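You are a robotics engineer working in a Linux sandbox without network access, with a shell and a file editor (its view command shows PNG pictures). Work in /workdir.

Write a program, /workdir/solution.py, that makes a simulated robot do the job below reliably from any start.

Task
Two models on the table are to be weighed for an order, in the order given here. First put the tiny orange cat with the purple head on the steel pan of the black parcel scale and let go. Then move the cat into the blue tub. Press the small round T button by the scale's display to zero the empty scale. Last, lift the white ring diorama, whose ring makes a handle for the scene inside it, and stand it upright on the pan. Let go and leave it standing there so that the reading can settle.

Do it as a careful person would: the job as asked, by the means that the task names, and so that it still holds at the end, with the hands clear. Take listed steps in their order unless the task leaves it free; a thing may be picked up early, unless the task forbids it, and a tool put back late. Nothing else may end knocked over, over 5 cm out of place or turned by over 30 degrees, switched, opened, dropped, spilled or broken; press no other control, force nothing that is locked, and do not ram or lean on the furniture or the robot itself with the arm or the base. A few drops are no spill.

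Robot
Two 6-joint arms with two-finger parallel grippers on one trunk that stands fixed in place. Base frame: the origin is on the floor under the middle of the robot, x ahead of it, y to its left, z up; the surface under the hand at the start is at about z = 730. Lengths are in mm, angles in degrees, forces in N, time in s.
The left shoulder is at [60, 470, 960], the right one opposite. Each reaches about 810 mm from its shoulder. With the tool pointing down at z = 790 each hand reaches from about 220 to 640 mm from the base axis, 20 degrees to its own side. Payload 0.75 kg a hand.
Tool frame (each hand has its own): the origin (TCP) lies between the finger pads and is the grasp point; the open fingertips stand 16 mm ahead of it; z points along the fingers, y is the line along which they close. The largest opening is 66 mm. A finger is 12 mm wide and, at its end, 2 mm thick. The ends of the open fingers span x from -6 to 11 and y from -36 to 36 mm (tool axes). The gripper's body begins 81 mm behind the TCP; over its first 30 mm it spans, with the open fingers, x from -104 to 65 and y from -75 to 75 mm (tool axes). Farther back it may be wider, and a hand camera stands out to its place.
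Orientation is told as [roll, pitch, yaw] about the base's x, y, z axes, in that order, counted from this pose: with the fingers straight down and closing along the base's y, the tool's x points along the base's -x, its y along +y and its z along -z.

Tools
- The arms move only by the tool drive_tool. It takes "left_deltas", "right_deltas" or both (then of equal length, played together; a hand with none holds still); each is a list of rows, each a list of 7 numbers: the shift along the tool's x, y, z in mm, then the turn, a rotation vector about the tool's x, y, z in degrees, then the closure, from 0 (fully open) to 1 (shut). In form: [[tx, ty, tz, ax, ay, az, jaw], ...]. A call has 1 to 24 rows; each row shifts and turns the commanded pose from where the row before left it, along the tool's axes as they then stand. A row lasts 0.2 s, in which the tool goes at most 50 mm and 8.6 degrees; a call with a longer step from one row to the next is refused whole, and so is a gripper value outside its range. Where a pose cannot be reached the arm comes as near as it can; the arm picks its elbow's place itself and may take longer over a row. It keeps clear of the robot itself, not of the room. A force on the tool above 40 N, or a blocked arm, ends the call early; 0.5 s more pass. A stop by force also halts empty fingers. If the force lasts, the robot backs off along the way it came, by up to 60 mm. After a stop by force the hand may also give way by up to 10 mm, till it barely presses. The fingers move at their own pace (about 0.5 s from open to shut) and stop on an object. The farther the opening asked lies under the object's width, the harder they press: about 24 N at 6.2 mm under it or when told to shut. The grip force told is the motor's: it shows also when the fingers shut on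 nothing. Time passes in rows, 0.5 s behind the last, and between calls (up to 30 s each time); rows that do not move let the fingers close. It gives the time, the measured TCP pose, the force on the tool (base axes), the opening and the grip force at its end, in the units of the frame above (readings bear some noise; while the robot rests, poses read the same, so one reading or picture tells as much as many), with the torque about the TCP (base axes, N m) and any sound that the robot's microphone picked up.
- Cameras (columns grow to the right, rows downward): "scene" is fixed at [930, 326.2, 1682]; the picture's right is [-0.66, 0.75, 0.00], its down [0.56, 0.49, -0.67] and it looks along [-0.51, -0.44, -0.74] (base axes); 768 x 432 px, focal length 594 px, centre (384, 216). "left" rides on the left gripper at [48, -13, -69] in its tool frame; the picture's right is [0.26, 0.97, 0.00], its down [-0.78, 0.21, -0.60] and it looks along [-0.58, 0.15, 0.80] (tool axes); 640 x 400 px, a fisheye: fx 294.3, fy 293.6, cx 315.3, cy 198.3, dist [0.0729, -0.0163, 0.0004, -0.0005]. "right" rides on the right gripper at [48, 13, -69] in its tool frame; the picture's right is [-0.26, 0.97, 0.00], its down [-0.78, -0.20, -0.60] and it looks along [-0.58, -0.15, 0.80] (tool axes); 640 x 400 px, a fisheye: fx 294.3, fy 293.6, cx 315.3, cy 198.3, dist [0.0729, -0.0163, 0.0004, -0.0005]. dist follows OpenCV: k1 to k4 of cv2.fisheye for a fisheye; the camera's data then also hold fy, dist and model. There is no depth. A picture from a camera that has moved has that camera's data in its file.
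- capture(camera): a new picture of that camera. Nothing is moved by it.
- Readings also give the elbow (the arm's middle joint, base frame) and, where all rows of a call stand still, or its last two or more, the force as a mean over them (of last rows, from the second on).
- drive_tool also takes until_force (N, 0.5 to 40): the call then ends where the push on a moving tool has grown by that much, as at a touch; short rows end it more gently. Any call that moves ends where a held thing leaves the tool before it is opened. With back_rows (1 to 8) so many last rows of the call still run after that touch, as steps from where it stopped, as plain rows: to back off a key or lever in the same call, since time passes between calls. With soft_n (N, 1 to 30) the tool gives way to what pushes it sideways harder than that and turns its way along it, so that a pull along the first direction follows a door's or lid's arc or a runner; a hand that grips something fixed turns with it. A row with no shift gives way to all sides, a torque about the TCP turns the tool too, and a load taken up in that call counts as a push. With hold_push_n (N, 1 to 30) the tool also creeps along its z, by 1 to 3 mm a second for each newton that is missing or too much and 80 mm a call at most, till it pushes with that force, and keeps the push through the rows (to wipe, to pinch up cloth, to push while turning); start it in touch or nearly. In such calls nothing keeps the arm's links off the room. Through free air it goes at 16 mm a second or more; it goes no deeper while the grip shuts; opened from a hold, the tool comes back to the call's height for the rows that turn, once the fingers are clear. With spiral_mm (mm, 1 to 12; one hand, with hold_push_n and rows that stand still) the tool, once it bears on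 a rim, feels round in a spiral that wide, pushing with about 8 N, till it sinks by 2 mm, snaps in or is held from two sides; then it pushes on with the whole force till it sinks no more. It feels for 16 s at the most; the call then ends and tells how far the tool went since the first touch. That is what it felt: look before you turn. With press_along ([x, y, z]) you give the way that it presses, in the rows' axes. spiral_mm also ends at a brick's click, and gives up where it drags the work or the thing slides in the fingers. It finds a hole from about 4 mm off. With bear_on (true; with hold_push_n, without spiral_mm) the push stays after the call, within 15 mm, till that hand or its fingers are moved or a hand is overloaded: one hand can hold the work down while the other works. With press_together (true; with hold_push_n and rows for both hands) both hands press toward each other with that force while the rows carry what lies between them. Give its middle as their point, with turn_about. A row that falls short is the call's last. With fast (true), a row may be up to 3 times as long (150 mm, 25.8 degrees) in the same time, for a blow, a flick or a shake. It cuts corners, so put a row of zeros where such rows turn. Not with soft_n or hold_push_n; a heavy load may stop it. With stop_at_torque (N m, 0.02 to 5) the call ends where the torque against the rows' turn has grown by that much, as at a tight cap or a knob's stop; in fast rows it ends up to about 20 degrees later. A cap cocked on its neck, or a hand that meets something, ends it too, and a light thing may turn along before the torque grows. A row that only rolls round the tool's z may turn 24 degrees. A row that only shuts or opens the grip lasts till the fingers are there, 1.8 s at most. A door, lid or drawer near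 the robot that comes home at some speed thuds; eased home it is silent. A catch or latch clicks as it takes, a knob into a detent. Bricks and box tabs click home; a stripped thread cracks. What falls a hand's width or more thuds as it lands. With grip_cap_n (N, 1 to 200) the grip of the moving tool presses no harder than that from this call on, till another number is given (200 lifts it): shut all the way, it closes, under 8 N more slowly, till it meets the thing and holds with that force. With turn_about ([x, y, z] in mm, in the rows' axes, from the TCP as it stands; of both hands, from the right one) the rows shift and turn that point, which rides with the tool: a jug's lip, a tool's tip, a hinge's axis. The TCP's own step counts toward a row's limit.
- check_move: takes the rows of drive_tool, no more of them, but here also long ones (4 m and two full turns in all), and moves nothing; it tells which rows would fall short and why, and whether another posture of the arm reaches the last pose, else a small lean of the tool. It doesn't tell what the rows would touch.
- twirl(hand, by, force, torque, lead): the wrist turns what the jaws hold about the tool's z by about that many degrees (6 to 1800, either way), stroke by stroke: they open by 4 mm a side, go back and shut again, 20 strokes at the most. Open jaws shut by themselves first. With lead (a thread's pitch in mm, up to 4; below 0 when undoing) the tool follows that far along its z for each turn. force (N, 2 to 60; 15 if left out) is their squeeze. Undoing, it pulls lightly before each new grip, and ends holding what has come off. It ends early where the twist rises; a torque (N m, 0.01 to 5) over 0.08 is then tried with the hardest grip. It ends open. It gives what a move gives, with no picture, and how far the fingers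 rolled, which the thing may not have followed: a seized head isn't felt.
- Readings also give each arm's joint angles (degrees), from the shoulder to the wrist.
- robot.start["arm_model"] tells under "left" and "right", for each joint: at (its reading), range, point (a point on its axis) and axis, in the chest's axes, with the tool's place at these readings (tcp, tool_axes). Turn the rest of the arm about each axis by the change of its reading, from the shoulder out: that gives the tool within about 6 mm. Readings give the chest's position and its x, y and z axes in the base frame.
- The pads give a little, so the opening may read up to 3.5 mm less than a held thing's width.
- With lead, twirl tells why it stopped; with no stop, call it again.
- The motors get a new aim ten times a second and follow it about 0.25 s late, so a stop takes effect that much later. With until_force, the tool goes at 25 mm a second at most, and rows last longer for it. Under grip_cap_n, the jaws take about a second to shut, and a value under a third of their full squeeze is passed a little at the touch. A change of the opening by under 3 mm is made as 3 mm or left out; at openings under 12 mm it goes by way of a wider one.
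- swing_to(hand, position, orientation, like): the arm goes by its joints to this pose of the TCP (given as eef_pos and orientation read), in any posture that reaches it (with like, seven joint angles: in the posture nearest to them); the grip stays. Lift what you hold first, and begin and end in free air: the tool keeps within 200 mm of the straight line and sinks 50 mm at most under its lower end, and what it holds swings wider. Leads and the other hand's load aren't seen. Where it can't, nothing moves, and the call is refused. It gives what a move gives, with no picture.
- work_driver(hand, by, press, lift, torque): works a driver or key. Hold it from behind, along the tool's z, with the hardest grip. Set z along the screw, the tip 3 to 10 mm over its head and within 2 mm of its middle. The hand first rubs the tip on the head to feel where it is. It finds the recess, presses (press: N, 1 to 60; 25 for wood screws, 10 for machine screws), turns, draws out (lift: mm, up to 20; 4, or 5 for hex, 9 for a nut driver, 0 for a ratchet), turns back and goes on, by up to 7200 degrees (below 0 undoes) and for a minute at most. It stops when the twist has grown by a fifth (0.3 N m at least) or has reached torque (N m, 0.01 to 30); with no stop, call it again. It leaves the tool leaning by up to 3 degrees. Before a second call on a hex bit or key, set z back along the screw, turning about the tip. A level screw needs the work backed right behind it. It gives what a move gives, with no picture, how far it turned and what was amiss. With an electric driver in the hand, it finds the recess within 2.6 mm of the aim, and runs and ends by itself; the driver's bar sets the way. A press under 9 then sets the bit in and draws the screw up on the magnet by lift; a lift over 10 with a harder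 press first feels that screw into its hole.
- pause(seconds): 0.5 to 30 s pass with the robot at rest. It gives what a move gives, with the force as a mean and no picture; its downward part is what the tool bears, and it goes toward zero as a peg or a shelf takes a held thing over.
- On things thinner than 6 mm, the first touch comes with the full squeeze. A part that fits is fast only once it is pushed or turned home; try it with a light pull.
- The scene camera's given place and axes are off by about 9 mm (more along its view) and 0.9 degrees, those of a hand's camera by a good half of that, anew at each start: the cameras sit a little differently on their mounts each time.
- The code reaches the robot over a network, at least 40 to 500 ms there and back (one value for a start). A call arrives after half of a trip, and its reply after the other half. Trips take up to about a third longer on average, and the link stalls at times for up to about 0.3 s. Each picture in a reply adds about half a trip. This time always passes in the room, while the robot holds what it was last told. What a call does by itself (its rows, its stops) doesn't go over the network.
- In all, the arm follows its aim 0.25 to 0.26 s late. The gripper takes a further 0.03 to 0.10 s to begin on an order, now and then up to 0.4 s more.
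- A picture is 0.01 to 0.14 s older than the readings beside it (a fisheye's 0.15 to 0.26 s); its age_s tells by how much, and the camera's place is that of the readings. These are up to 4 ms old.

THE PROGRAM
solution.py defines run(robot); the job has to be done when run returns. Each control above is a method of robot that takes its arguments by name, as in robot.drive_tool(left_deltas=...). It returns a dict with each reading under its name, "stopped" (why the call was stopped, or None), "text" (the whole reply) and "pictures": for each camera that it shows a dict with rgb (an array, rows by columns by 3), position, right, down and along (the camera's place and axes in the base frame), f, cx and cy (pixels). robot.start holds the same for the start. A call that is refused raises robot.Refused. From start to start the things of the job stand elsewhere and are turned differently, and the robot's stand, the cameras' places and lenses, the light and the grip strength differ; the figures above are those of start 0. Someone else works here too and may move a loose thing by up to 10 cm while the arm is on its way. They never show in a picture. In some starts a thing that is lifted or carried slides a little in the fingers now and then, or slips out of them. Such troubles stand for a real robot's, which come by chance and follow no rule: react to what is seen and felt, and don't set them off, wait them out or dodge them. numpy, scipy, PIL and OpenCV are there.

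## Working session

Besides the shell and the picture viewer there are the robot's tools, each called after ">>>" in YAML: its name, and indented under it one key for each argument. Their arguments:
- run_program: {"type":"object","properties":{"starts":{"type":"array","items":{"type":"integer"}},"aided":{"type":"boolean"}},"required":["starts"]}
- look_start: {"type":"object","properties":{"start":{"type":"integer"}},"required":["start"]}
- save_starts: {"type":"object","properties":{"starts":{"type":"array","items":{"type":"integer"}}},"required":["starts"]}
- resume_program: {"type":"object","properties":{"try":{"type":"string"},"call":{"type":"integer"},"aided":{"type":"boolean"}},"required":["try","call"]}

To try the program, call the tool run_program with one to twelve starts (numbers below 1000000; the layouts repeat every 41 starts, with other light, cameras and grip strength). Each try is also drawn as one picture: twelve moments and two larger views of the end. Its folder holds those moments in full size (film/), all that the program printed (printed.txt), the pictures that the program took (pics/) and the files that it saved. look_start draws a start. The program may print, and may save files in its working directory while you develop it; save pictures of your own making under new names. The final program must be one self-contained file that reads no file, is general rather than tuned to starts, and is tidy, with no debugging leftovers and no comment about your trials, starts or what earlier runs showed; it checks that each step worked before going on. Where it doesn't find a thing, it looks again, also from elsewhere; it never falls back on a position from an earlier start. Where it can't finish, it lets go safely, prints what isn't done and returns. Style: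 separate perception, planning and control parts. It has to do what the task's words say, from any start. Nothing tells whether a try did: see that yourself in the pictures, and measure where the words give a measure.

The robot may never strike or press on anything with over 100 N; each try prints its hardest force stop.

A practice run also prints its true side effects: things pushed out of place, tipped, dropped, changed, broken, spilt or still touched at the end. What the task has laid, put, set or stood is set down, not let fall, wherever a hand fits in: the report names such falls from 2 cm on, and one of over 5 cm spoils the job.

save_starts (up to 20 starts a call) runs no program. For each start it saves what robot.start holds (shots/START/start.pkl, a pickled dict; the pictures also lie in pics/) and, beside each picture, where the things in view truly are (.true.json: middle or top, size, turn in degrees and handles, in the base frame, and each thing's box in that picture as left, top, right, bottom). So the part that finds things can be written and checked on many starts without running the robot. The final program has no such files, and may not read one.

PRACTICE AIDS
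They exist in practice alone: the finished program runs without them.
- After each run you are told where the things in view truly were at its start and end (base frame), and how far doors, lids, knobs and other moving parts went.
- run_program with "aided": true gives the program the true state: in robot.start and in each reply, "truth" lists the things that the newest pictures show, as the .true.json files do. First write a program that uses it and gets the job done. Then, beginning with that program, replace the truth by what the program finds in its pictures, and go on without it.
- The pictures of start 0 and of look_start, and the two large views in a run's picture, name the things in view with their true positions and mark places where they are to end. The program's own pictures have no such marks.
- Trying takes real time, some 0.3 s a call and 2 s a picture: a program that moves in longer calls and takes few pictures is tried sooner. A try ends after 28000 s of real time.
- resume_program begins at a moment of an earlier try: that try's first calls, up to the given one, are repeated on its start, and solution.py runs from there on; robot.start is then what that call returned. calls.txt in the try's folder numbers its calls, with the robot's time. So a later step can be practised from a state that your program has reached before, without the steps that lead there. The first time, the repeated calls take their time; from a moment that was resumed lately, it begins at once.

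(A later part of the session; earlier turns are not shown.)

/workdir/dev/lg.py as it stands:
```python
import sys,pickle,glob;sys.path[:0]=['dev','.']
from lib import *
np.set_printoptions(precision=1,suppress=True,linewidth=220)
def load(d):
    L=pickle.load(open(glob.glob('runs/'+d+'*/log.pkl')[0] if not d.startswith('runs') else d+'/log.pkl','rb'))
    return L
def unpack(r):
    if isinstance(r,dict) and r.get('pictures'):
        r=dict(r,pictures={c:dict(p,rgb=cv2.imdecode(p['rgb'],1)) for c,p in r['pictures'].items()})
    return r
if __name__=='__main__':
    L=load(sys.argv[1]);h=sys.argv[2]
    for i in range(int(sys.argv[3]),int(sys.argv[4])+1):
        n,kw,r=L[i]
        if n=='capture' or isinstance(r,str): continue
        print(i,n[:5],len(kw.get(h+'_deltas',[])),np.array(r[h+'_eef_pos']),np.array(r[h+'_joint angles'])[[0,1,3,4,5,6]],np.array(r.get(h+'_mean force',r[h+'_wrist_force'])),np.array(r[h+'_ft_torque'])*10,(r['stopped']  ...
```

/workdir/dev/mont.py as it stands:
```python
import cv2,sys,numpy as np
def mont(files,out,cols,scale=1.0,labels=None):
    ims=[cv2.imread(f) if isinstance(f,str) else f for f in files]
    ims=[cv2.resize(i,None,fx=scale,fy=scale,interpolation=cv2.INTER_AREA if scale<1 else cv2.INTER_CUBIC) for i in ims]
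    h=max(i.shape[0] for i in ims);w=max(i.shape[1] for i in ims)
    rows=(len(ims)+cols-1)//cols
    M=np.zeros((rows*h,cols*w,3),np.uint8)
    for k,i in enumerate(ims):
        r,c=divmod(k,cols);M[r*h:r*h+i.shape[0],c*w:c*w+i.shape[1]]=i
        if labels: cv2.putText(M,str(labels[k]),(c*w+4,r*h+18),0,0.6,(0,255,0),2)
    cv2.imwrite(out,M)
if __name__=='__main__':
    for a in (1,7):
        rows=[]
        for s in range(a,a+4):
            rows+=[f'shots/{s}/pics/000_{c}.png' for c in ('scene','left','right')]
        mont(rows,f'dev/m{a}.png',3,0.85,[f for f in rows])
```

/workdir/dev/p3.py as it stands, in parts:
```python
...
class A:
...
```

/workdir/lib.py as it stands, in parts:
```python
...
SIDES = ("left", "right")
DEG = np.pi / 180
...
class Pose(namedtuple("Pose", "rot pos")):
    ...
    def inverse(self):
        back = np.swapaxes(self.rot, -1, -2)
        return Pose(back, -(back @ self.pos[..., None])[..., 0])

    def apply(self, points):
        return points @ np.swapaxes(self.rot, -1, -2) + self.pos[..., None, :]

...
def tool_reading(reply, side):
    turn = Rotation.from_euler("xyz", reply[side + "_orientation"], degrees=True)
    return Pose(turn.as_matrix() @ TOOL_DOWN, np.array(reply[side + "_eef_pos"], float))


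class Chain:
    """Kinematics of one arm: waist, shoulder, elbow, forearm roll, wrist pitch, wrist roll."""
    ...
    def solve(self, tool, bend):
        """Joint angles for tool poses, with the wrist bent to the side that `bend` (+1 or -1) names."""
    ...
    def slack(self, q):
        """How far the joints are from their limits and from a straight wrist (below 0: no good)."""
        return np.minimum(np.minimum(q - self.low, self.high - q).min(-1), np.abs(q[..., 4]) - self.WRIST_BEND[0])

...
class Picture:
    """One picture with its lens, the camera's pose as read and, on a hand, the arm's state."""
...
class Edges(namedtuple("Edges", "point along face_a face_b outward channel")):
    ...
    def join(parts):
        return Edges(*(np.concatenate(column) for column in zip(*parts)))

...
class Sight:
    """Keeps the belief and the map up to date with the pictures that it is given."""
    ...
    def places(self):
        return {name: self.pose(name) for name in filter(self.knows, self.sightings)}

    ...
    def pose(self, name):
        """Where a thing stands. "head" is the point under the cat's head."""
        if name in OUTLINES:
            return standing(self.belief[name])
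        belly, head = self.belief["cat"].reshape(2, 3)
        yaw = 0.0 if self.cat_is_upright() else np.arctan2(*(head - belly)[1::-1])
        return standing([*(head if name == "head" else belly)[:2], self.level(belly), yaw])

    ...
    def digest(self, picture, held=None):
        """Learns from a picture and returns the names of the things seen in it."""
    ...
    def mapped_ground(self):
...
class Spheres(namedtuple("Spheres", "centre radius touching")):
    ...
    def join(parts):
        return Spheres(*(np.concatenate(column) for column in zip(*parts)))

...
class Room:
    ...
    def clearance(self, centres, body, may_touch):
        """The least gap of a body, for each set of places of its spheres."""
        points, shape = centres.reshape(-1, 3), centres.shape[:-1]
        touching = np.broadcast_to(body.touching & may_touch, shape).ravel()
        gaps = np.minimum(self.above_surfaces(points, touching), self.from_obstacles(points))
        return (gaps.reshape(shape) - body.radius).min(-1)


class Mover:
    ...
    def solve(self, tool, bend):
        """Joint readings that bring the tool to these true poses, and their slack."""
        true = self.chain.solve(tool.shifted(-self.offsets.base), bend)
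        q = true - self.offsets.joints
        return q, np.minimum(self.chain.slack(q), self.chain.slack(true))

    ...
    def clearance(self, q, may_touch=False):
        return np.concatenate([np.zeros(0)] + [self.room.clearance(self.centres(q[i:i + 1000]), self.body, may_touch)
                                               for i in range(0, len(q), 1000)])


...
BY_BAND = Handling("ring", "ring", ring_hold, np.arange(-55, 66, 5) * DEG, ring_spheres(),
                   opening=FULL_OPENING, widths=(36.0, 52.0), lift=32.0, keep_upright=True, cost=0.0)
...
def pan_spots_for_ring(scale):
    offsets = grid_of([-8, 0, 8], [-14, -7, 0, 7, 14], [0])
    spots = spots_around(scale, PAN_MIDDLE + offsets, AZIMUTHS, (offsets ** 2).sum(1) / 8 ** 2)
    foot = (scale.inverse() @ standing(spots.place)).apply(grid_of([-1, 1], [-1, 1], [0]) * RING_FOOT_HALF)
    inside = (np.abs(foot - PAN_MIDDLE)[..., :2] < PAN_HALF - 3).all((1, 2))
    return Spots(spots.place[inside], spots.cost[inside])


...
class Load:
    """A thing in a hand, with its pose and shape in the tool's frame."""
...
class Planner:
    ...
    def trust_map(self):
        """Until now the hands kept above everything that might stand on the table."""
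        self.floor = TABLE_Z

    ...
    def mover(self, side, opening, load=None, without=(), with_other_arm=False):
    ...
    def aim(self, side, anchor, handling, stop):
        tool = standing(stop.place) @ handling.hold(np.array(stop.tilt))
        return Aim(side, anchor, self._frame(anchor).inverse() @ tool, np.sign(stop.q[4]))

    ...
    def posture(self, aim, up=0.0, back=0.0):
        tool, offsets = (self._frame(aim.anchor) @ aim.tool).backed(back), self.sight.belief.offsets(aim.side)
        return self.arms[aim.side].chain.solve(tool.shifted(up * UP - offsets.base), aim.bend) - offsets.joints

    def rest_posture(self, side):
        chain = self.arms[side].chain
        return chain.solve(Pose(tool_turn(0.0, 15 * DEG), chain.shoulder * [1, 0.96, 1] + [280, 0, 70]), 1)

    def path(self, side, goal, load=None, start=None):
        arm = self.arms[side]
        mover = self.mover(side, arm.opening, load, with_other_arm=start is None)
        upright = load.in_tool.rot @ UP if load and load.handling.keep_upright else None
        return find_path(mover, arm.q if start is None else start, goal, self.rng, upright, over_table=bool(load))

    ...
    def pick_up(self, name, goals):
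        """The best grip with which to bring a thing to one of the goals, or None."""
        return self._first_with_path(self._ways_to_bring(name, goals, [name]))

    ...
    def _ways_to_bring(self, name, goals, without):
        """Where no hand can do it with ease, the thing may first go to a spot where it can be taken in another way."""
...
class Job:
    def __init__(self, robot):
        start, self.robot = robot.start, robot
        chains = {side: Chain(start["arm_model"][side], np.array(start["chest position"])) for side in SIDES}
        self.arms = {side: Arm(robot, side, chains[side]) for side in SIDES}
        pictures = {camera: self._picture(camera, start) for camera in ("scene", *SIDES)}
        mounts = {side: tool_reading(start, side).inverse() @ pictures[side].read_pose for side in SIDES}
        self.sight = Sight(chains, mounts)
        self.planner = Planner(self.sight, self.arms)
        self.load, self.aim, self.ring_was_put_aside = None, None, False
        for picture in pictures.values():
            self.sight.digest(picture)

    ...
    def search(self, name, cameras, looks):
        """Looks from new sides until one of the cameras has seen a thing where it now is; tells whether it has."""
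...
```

View /workdir/dev/a.png

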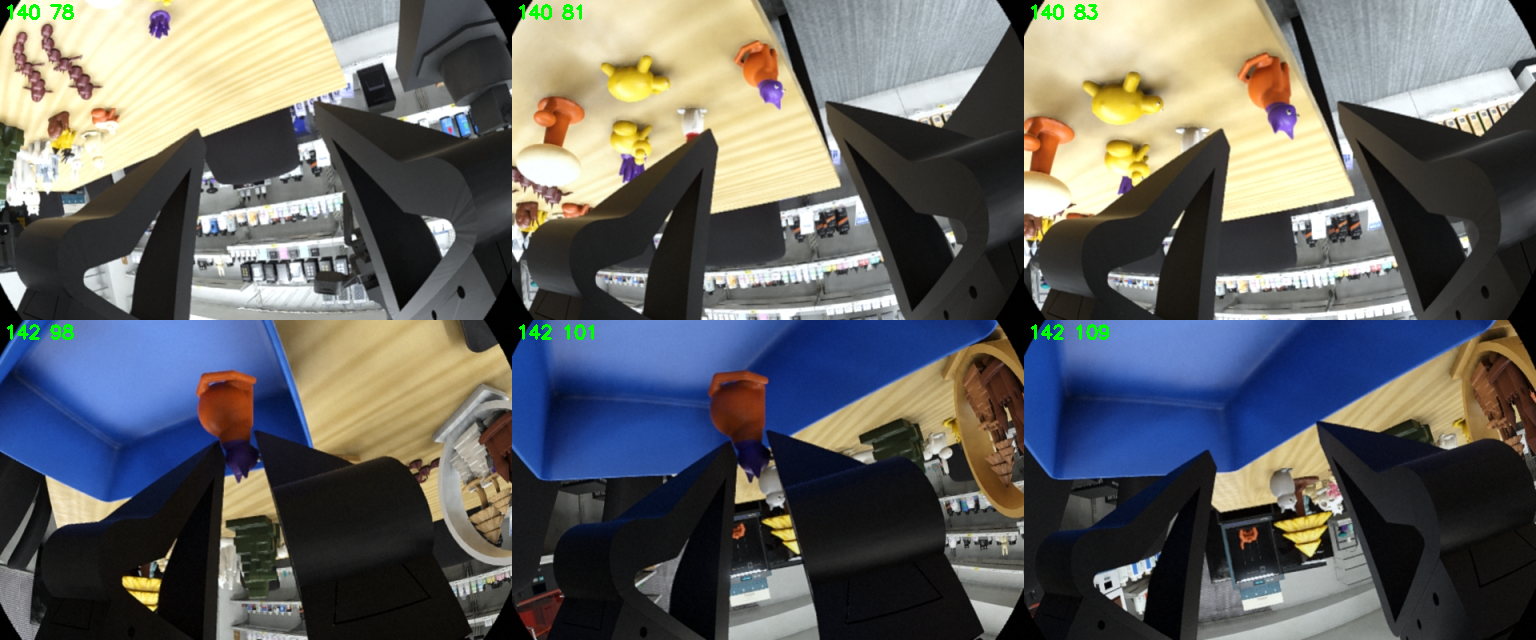

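```bash
cd /workdir && python3 - <<'E'
import glob,re
for f in sorted(glob.glob('runs/012*/notes.txt')+glob.glob('runs/023*/notes.txt')):
    cur=[];tag=''
    for l in open(f):
        m=re.search(r'feel over (\S+) z (\S+) Fz (\S+)',l)
        if m: cur.append([float(x) for x in m.groups()])
        m=re.search(r'elbow (\d+) w (\S+)',l)
        if m and not cur: tag='e%s w%.0f'%(m[1],float(m[2]))
        m=re.search(r'lower (\d+) steps, at (\S+) of',l)
        if m:
            o=[c[0] for c in cur];F=[c[2] for c in cur]
            k=min(range(len(o)),key=lambda i:o[i])
            print(f[5:8],f.split('start')[1][:3].strip('/'),tag,'n%d/%s'%(len(o),m[1]),'went %.0f'%float(m[2]),'held %.1f'%(o[-1]-min(o)),'dF %.1f'%(F[-1]-min(F)),'dF0 %.1f'%(F[-1]-F[k]),end=' | ' if 'w0' in tag or float(tag.split('w')[1])<30 else '\n');cur=[]
E
```

```text
012 100 e43 w14 n7/12 went -14 held 6.1 dF 5.8 dF0 4.8 | 012 100 e46 w21 n7/12 went -18 held 5.4 dF 4.9 dF0 4.2 | 012 100 e112 w0 n5/8 went -6 held 5.4 dF 15.9 dF0 15.0 | 012 100 e60 w43 n7/12 went -13 held 6.7 dF 6.7 dF0 4.9
012 102 e92 w23 n9/12 went -18 held 7.0 dF 11.0 dF0 9.9 | 012 102 e36 w13 n10/16 went -26 held 5.0 dF 4.1 dF0 3.4 | 012 102 e120 w0 n5/8 went -7 held 6.0 dF 20.0 dF0 20.0 | 012 102 e71 w43 n8/12 went -16 held 6.1 dF 13.2 dF0 12.4
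012 104 e75 w21 n8/12 went -17 held 5.5 dF 8.5 dF0 8.1 | 012 104 e36 w14 n9/12 went -20 held 6.2 dF 3.9 dF0 3.9 | 012 104 e113 w0 n5/8 went -6 held 5.0 dF 11.8 dF0 11.1 | 012 104 e71 w43 n9/12 went -18 held 5.3 dF 2.9 dF0 1.7
012 104 e77 w44 n7/11 went -14 held 4.1 dF 6.6 dF0 6.4
012 106 e65 w14 n9/12 went -15 held 6.1 dF 6.4 dF0 5.3 | 012 106 e72 w22 n8/11 went -17 held 4.3 dF 4.1 dF0 2.5 | 012 106 e39 w14 n10/10 went -28 held 0.0 dF 2.2 dF0 0.9 | 012 106 e104 w0 n5/8 went -7 held 4.7 dF 12.3 dF0 12.3 | 012 106 e37 w44 n9/11 went -15 held 4.7 dF 2.4 dF0 2.4
012 109 e64 w23 n8/12 went -17 held 4.2 dF 4.9 dF0 4.9 | 012 109 e41 w15 n8/12 went -20 held 5.4 dF 3.3 dF0 1.3 | 012 109 e105 w0 n6/8 went -7 held 6.5 dF 14.7 dF0 14.7 | 012 109 e56 w43 n8/12 went -16 held 4.5 dF 7.6 dF0 7.6
012 110 e58 w18 n6/12 went -10 held 4.8 dF 4.6 dF0 3.3 | 012 110 e43 w20 n8/12 went -16 held 5.8 dF 2.6 dF0 1.1 | 012 110 e105 w0 n5/8 went -6 held 5.9 dF 18.8 dF0 17.5 | 012 110 e52 w43 n8/12 went -13 held 6.3 dF 4.0 dF0 4.0
012 110 e62 w44 n8/11 went -15 held 6.2 dF 13.8 dF0 13.0
012 85 e36 w19 n8/12 went -14 held 6.5 dF 5.6 dF0 5.6 | 012 85 e48 w19 n7/12 went -16 held 5.1 dF 5.2 dF0 5.2 | 012 85 e112 w0 n5/8 went -6 held 5.9 dF 18.6 dF0 17.5 | 012 85 e63 w44 n8/12 went -15 held 6.0 dF 6.7 dF0 6.4
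012 88 e79 w19 n6/12 went -13 held 4.1 dF 6.4 dF0 6.4 | 012 88 e38 w15 n14/16 went -29 held 5.9 dF 5.3 dF0 4.7 | 012 88 e106 w0 n5/8 went -7 held 5.5 dF 12.9 dF0 12.9 | 012 88 e41 w43 n6/12 went -17 held 5.5 dF 0.1 dF0 0.1
012 90 e89 w20 n12/12 went -13 held 5.6 dF 9.2 dF0 7.4 | 012 90 e46 w20 n9/12 went -21 held 4.4 dF 0.3 dF0 -2.1 | 012 90 e113 w0 n5/8 went -7 held 5.7 dF 16.9 dF0 14.4 | 012 90 e42 w44 n7/11 went -14 held 6.0 dF 5.1 dF0 4.3
012 94 e84 w23 n7/12 went -14 held 4.4 dF 6.2 dF0 5.9 | 012 94 e42 w20 n8/12 went -14 held 5.2 dF 4.1 dF0 3.0 | 012 94 e112 w0 n5/8 went -7 held 6.2 dF 21.0 dF0 21.0 | 012 94 e44 w44 n5/12 went -11 held 6.2 dF 4.9 dF0 4.9
012 97 e104 w21 n7/11 went -14 held 5.7 dF 9.9 dF0 9.8 | 012 97 e46 w22 n7/12 went -18 held 4.8 dF 5.6 dF0 5.6 | 012 97 e122 w0 n5/8 went -7 held 6.1 dF 22.4 dF0 22.4 | 012 97 e65 w44 n7/11 went -15 held 5.4 dF 11.4 dF0 9.4
012 98 e47 w17 n6/11 went -11 held 4.8 dF 3.6 dF0 2.2 | 012 98 e45 w21 n10/12 went -17 held 6.4 dF 5.0 dF0 2.6 | 012 98 e103 w0 n5/8 went -7 held 4.2 dF 14.2 dF0 13.8 | 012 98 e60 w43 n8/11 went -14 held 6.4 dF 6.2 dF0 6.2
023 128 e58 w22 n9/12 went -18 held 5.5 dF 5.6 dF0 3.7 | 023 128 e44 w16 n11/11 went -32 held 1.0 dF 0.4 dF0 -0.2 | 023 128 e104 w0 n5/8 went -6 held 6.4 dF 18.4 dF0 17.6 | 023 128 e44 w44 n5/11 went -15 held 6.0 dF 1.3 dF0 1.3
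023 135 e83 w24 n8/12 went -15 held 6.5 dF 10.0 dF0 9.8 | 023 135 e43 w19 n8/12 went -16 held 5.7 dF 5.6 dF0 4.9 | 023 135 e112 w0 n5/8 went -7 held 5.6 dF 17.1 dF0 17.1 | 023 135 e43 w44 n8/12 went -16 held 4.6 dF 4.0 dF0 4.0
023 136 e73 w19 n8/12 went -20 held 5.4 dF 5.5 dF0 5.3 | 023 136 e44 w13 n10/10 went -32 held 0.3 dF 0.4 dF0 -0.9 | 023 136 e104 w0 n5/8 went -7 held 4.7 dF 14.7 dF0 14.7 | 023 136 e41 w44 n8/12 went -16 held 5.8 dF 5.5 dF0 5.4
023 138 e99 w24 n9/11 went -17 held 6.4 dF 11.5 dF0 11.5 | 023 138 e45 w20 n9/12 went -18 held 6.9 dF 6.7 dF0 6.6 | 023 138 e122 w0 n5/8 went -6 held 6.6 dF 26.4 dF0 26.4 | 023 138 e65 w44 n8/11 went -15 held 6.4 dF 9.5 dF0 9.5
023 140 e91 w20 n8/12 went -14 held 6.6 dF 10.7 dF0 10.7 | 023 142 e73 w22 n8/12 went -16 held 6.4 dF 9.2 dF0 8.0 | 023 142 e36 w15 n3/11 went -2 held 5.0 dF 0.0 dF0 -0.7 | 023 142 e104 w0 n5/8 went -7 held 5.7 dF 12.9 dF0 12.4 | 023 142 e51 w44 n8/12 went -16 held 4.0 dF 5.2 dF0 4.1
023 144 e88 w21 n8/12 went -16 held 4.2 dF 7.2 dF0 7.1 | 023 144 e44 w20 n6/12 went -14 held 5.4 dF 3.8 dF0 3.6 | 023 144 e118 w0 n5/8 went -7 held 6.6 dF 24.3 dF0 24.3 | 023 144 e71 w43 n7/12 went -16 held 5.7 dF 6.1 dF0 5.8
023 144 e83 w44 n8/11 went -14 held 6.7 dF 12.9 dF0 11.6
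023 146 e63 w20 n7/12 went -14 held 6.3 dF 5.2 dF0 4.9 | 023 146 e34 w15 n7/12 went -15 held 5.6 dF 4.5 dF0 3.0 | 023 146 e103 w0 n5/8 went -7 held 5.3 dF 12.6 dF0 12.6 | 023 146 e42 w43 n9/12 went -15 held 6.5 dF 2.0 dF0 1.9
```

```bash
cd /workdir && cat > dev/rp2.py <<'E'
# perception replay from a run's saved pictures (no log)
import sys,json,os;sys.path[:0]=['dev','.']
from lg import *
from p3 import A
def replay(d,like,openings,held=(),upto=999):
    st=unpack(load(like)[0][2]);ch={h:Chain(st['arm_model'][h],np.array(st['chest position'])) for h in SIDES}
    mounts={h:tool_reading(st,h).inverse()@Picture(h,st['pictures'][h]).read_pose for h in SIDES}
    S=Sight(ch,mounts);arms={h:A(h) for h in SIDES}
    for h in SIDES: arms[h].chain=ch[h]
    pl=Planner(S,arms);pl.trust_map()
    fs=sorted(glob.glob(d+'/pics/*.png'),key=lambda f:(os.path.basename(f)[:3],'scene' not in f))
    for f in fs:
        n=int(os.path.basename(f)[:3]);c=f[:-4].split('_')[-1]
        if n>upto: break
        if n in held: continue
        data=json.load(open(f[:-3]+'json'));data['rgb']=cv2.imread(f)[...,::-1].copy();p=Picture(c,data)
        if c in SIDES:
            t=p.read_pose@mounts[c].inverse();qs=[ch[c].solve(t,b) for b in(1,-1)]
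            p.q=qs[0] if ch[c].slack(qs[0])>-9*DEG else qs[1];p.opening=openings(n)
        print(n,c[0],''.join(x[0] for x in S.digest(p)),end='; ',flush=True)
    for h in SIDES: arms[h].q=pl.rest_posture(h)
    return S,pl,arms
E
ls runs/014_start128/pics/*.png | sed 's/.*\///;s/.png//' | tr '\n' ' '; python3 - <<'E'
import sys,glob;sys.path[:0]=['dev']
from mont import mont
f=[x for x in sorted(glob.glob('runs/014_start128/pics/*.png')) if 'scene' not in x][2:]
mont(f,'dev/a.png',9,0.26,[x.split('/')[-1][:5] for x in f])
E
```

```text
000_left 000_right 000_scene 009_right 014_right 017_right 022_right 028_left 031_left 037_left 040_left 044_left 051_right 052_scene 054_right 055_scene 057_right 058_scene 060_right 061_scene 063_right 064_scene 066_right 067_scene 070_right 071_scene 079_right 081_right 082_scene 097_right 101_right 102_scene 104_right 105_scene 107_right 109_right 115_right 123_right 124_scene 126_right 144_right 148_right 149_scene 151_right 153_right 157_right 175_left 178_left 182_left 184_left 188_left 190_left 194_left 196_left 198_left 200_left 203_left 206_left 210_left 
```

View /workdir/dev/a.png

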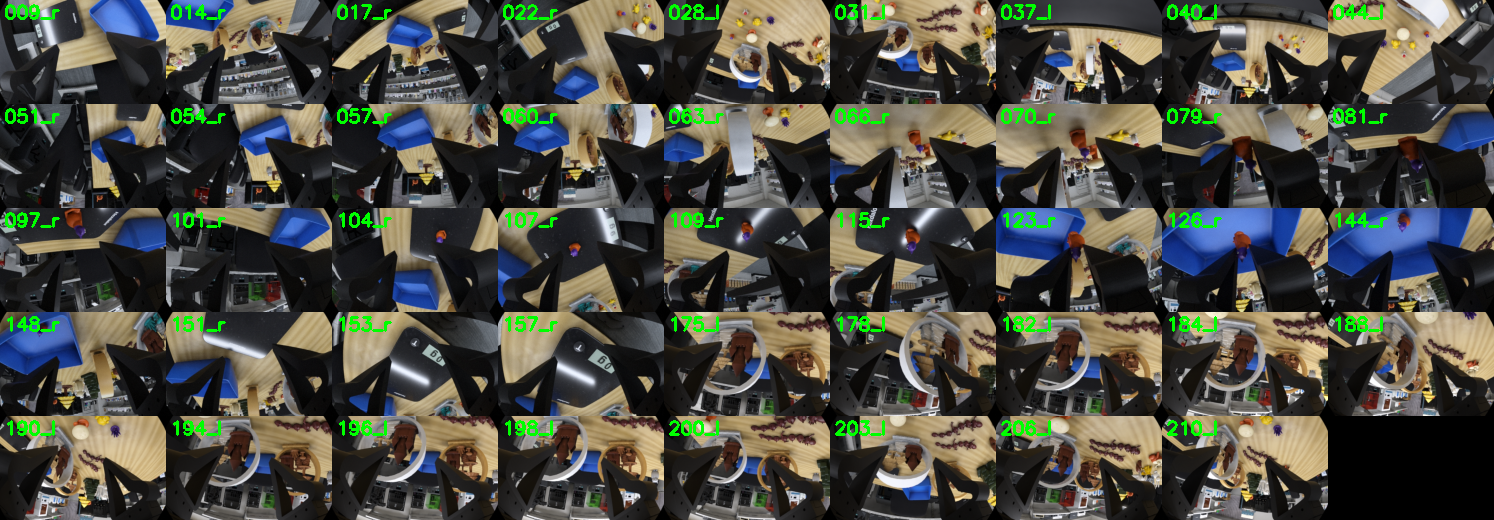

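```bash
cd /workdir && cat > dev/k16.py <<'E'
from rp2 import *
import time
S,pl,arms=replay('runs/014_start128','runs/023_start128',lambda n:48 if 50<n<145 else 66,held=(79,81,82,123,124,126),upto=int(sys.argv[1]))
print();print({k:np.r_[p.pos,p.yaw/DEG] for k,p in S.places().items()});S.mapped_ground()
for h in SIDES: print(h,S.belief[h][:6]/DEG,S.belief[h][6:9])
for p in S.unmapped: p._channels={}
pickle.dump((S,arms),open('dev/S128.pkl','wb'))
goals=pan_spots_for_ring(S.pose('scale'));t=time.time()
plans=sorted(pl._ways_to_bring('ring',goals,['ring']),key=lambda p:p.cost);print(len(plans),time.time()-t)
for p in plans[:14]:
    aims=[pl.aim(p.side,'ring',p.handling,s) for s in(p.source,p.goal)];a,b=(pl.posture(x,up=32) for x in aims)
    print(p.side,'%.0f'%p.cost,'tilt %.0f'%(p.source.tilt/DEG),p.goal.place[:2],bool(p.relay),a/DEG,b/DEG,pl.path(p.side,b,Load(p.handling,p.side,p.source.tilt),a) is not None)
g=S.ground;top=((g.clutter_gap<0)*np.arange(1,35)).max(2)*7;im=np.dstack([top,top,top]).astype(np.uint8);im[...,1]+=(g.table_gap<0).astype(np.uint8)*15;im[...,2]|=(g.vacant[...,0]*90).astype(np.uint8)
cv2.imwrite('dev/a.png',cv2.resize(im[::-1,::-1]*2,None,fx=5,fy=5,interpolation=0))
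E
OMP_NUM_THREADS=1 python3 dev/k16.py 157
```

```text
0 s srtc; 0 l rc; 0 r stc; 9 r st; 14 r rtc; 17 r srt; 22 r stc; 28 l rtsc; 31 l rtc; 37 l srt; 40 l tc; 44 l rc; 51 r st; 52 s srtc; 54 r t; 55 s srtc; 57 r t; 58 s srtc; 60 r t; 61 s rtc; 63 r t; 64 s srtc; 66 r ; 67 s srtc; 70 r ; 71 s srtc; 97 r stc; 101 r t; 102 s srtc; 104 r t; 105 s srtc; 107 r c; 109 r sc; 115 r sc; 144 r tc; 148 r c; 149 s srtc; 151 r sr; 153 r s; 157 r s; 
{'scale': array([ 418., -167.,  729.,    1.]), 'ring': array([511.,  76., 731.,  12.]), 'tub': array([ 700., -231.,  730.,   29.]), 'cat': array([ 647., -208.,  734.,    0.])}
left [-0. -1.  0.  1.  2. -1.] [-1.  1. -2.]
right [ 1.  0. -0. -1. -1. -6.] [-1. -2.  2.]
8 0.09122371673583984
left 25 tilt 65 [ 436. -160.] False [ -57.   50.   62.   71.   62. -102.] [-62.  60.  41.  36.  17. -39.] True
left 26 tilt 60 [ 428. -167.] False [-57.  50.  59.  64.  61. -96.] [-60.  61.  35.  -1.  22.   1.] True
left 38 tilt -55 [ 428. -160.] False [-56.  50.  58.  58.  61.  88.] [ -57.   62.   31.  -21.   32. -155.] False
right 51 tilt 65 [ 436. -167.] False [ 60.  67.  29. -62.  52.  83.] [ 58.  49.  60. -58.  99. 122.] True
left 54 tilt 55 [ 428. -160.] False [-56.  50.  57.  58.  61. -90.] [-57.  64.  28. -20.  34.  24.] True
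right 113 tilt 60 [ 436. -167.] False [ 60.  69.  22. -52.  56.  74.] [ 57.  48.  60. -54.  97. 120.] True
left 147 tilt -50 [ 428. -160.] False [-55.  50.  55.  51.  62.  94.] [ -57.   67.   20.  -15.   43. -160.] False
right 228 tilt -55 [ 436. -167.] False [  59.   72.   16.  -45.   60. -113.] [ 55.  52.  49. -48. 105. -59.] True
```

View /workdir/dev/a.png

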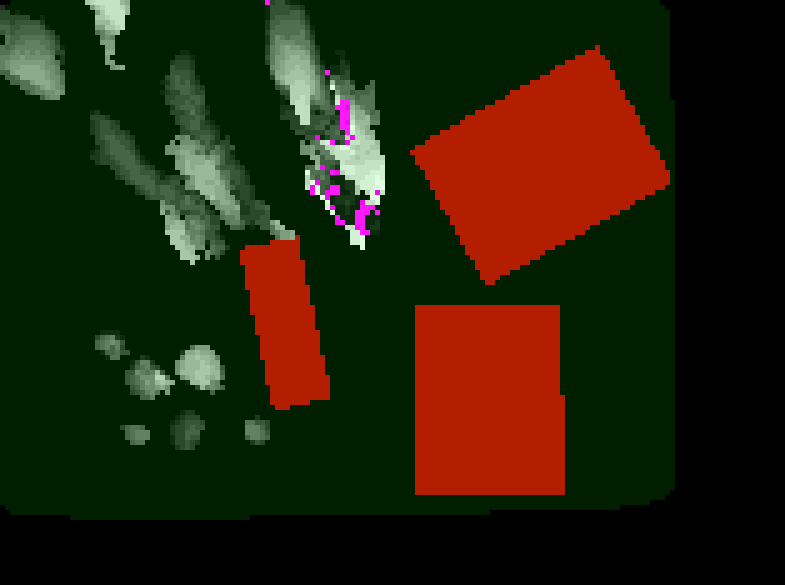

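```bash
cd /workdir && cat > dev/k17.py <<'E'
from rp2 import *
S,arms=pickle.load(open('dev/S128.pkl','rb'));pl=Planner(S,arms);pl.trust_map()
base=S.belief.mean.copy();i=S.belief.block['ring']
for d in ([0,0],[1.5,0],[2.8,0],[-2.8,0],[2,2],[2,-2]):
    S.belief.mean[:]=base;S.belief.mean[i[:2]]+=d
    m=pl.mover('left',66,without=['ring']);p=S.pose('ring')
    f=m.room.clearance(p.apply(BY_BAND.body.centre)[None],BY_BAND.body,True)
    print(d,f,pl.pick_up('ring',pan_spots_for_ring(S.pose('scale'))) is not None)
E
OMP_NUM_THREADS=1 python3 dev/k17.py; OMP_NUM_THREADS=1 python3 dev/k16.py 210 | tail -n +2 | cut -c1-150;  OMP_NUM_THREADS=1 python3 dev/k17.py
```

```text
[0, 0] [16.] True
[1.5, 0] [15.] True
[2.8, 0] [14.] True
[-2.8, 0] [19.] True
[2, 2] [15.] True
[2, -2] [14.] True
{'scale': array([ 419., -168.,  729.,    1.]), 'ring': array([511.,  76., 731.,  12.]), 'tub': array([ 701., -233.,  731.,   29.]), 'cat': array([ 648
left [ 0.  0. -0.  1.  2. -1.] [-0. -1.  1.]
right [ 1.  0. -0. -1. -1. -6.] [-1. -2.  2.]
9 0.10435700416564941
left 23 tilt 60 [ 437. -161.] False [-57.  49.  61.  65.  60. -97.] [-62.  61.  36.  23.  24. -27.] True
left 24 tilt 65 [ 437. -161.] False [ -57.   50.   63.   72.   61. -103.] [-62.  59.  42.  37.  16. -41.] True
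left 30 tilt -55 [ 429. -161.] False [-56.  49.  59.  58.  60.  88.] [ -57.   62.   33.  -21.   31. -154.] False
left 41 tilt 55 [ 429. -161.] False [-56.  49.  58.  58.  60. -91.] [-57.  63.  30. -20.  33.  25.] True
right 50 tilt 65 [ 437. -168.] False [ 60.  67.  29. -62.  52.  83.] [ 58.  49.  61. -59.  99. 122.] True
left 112 tilt -50 [ 429. -161.] False [-55.  49.  56.  52.  61.  94.] [ -57.   66.   22.  -16.   42. -160.] False
right 113 tilt 60 [ 437. -168.] False [ 60.  69.  22. -52.  55.  74.] [ 57.  47.  60. -54.  97. 120.] True
left 187 tilt 50 [ 429. -161.] False [-55.  49.  55.  51.  61. -85.] [-57.  68.  18. -15.  45.  19.] True
right 230 tilt -55 [ 437. -168.] False [  59.   72.   16.  -44.   60. -114.] [ 55.  52.  50. -48. 105. -59.] True
[0, 0] [34.] True
[1.5, 0] [34.] True
[2.8, 0] [34.] True
[-2.8, 0] [34.] True
[2, 2] [34.] True
[2, -2] [34.] True
```

```bash
cd /workdir && cat > solution.py <<'E'
def run(robot):
    r = robot.capture(camera="right")
    print([t for t in r.get("truth") or [] if "cat" in t["name"]])
    for k in (0.42, 0.57, 0.7):
        d = robot.drive_tool(right_deltas=[[0] * 6 + [k]] * 3)
        r = robot.capture(camera="right")
        print(d["right_grip_width"], d["right_eef_pos"], [(t["centre"], t["tilt"]) for t in r.get("truth") or [] if "cat" in t["name"]])
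E
```

```text
(no output)
```

>>> resume_program:
  try: "023_start140"
  call: 90
  aided: true

```text
start 140: the program ran to its end; ended at 217 s after 7 calls; force stops 0; side effects: none; picture: runs/024_start140/film.png
truly, at the start (base frame, mm): model cat middle [324.0, 109.0, 750.0], turned -8.0 degrees; parcel scale pan top [438.0, -220.0, 748.0], turned -90.0 degrees; sorting tub middle [769.0, -293.0, 770.0], turned 159.0 degrees; parcel scale tare button middle [334.0, -275.0, 749.0], slid to -0.0 (shut 0.0, open 2.0); ring diorama middle [395.0, -32.0, 829.0], turned -36.0 degrees; model mushroom middle [465.0, 123.0, 761.0], turned -105.0 degrees; model turtle middle [386.0, 142.0, 738.0], turned -121.0 degrees; model penguin middle [385.0, 200.0, 747.0], turned -144.0 degrees; model frog middle [450.0, 190.0, 745.0], turned -142.0 degrees; parcel scale middle [420.0, -220.0, 739.0], turned -90.0 degrees; model crystal middle [495.0, 229.0, 751.0], turned -139.0 degrees; first jointed lizard sixth link middle [610.0, 102.0, 735.0], turned to -14.0 degrees (shut -30.0, open 30.0); second jointed lizard sixth link middle [645.0, 70.0, 735.0], turned to -14.0 degrees (shut -30.0, open 30.0); first jointed lizard fifth link middle [638.0, 114.0, 736.0], turned to -22.0 degrees (shut -30.0, open 30.0); second jointed lizard fifth link middle [672.0, 71.0, 735.0], turned to -22.0 degrees (shut -30.0, open 30.0); first jointed lizard fourth link middle [660.0, 133.0, 736.0], turned to -16.0 degrees (shut -30.0, open 30.0)
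truly, at the end (base frame, mm): model cat middle [313.0, 170.0, 750.0], turned -68.0 degrees; parcel scale pan top [438.0, -220.0, 748.0], turned -90.0 degrees; sorting tub middle [769.0, -293.0, 770.0], turned 159.0 degrees; parcel scale tare button middle [334.0, -275.0, 749.0], slid to -0.0 (shut 0.0, open 2.0); ring diorama middle [395.0, -32.0, 829.0], turned -36.0 degrees; model penguin middle [385.0, 200.0, 747.0], turned -144.0 degrees; model turtle middle [386.0, 142.0, 738.0], turned -121.0 degrees; model frog middle [450.0, 190.0, 745.0], turned -142.0 degrees; model mushroom middle [465.0, 123.0, 761.0], turned -105.0 degrees; model crystal middle [495.0, 229.0, 751.0], turned -139.0 degrees; first jointed lizard sixth link middle [610.0, 102.0, 735.0], turned to -14.0 degrees (shut -30.0, open 30.0); first jointed lizard fifth link middle [638.0, 114.0, 736.0], turned to -22.0 degrees (shut -30.0, open 30.0); second jointed lizard sixth link middle [645.0, 70.0, 735.0], turned to -14.0 degrees (shut -30.0, open 30.0); first jointed lizard fourth link middle [660.0, 133.0, 736.0], turned to -16.0 degrees (shut -30.0, open 30.0); first jointed lizard third link middle [674.0, 158.0, 737.0], turned to 8.0 degrees (shut -30.0, open 30.0); second jointed lizard fifth link middle [672.0, 71.0, 735.0], turned to -22.0 degrees (shut -30.0, open 30.0)
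truly, parts that move: parcel scale tare button slides from 0 (shut) to 2 (open) mm: -0 at the start, -0 to -0 on the way, -0 at the end; first jointed lizard sixth link turns from -30 (shut) to 30 (open) degrees: -14 at the start, -14 to -14 on the way, -14 at the end; second jointed lizard sixth link turns from -30 (shut) to 30 (open) degrees: -14 at the start, -14 to -14 on the way, -14 at the end; first jointed lizard fifth link turns from -30 (shut) to 30 (open) degrees: -22 at the start, -22 to -22 on the way, -22 at the end; second jointed lizard fifth link turns from -30 (shut) to 30 (open) degrees: -22 at the start, -22 to -22 on the way, -22 at the end; first jointed lizard fourth link turns from -30 (shut) to 30 (open) degrees: -16 at the start, -16 to -16 on the way, -16 at the end; first jointed lizard third link turns from -30 (shut) to 30 (open) degrees: 8 at the start, 8 to 8 on the way, 8 at the end; first jointed lizard second link turns from -30 (shut) to 30 (open) degrees: 18 at the start, 18 to 18 on the way, 18 at the end
[{'name': 'model cat', 'centre': [315.0, 170.0, 750.0], 'size': [24.0, 24.0, 40.0], 'yaw': -68.0, 'tilt': 0, 'foot_top_z': [730.0, 770.0]}]
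38.1 [307.3, 175.2, 775.2] [([315.0, 170.0, 750.0], 0)]
28.1 [307.7, 175.9, 776.8] [([315.0, 170.0, 750.0], 0)]
20.1 [307.6, 175.7, 776.7] [([313.0, 170.0, 750.0], 0)]
```

```bash
cd /workdir && cp dev/solution_014.py solution.py && python3 - <<'E'
import sys,glob;sys.path[:0]=['dev']
from mont import mont
import cv2
f=sorted(glob.glob('runs/024_start140/pics/*right.png'))
mont([cv2.imread(x)[20:290,200:480] for x in f],'dev/a.png',4,1.4,[x[-13:] for x in f])
E
```

```text
(no output)
```

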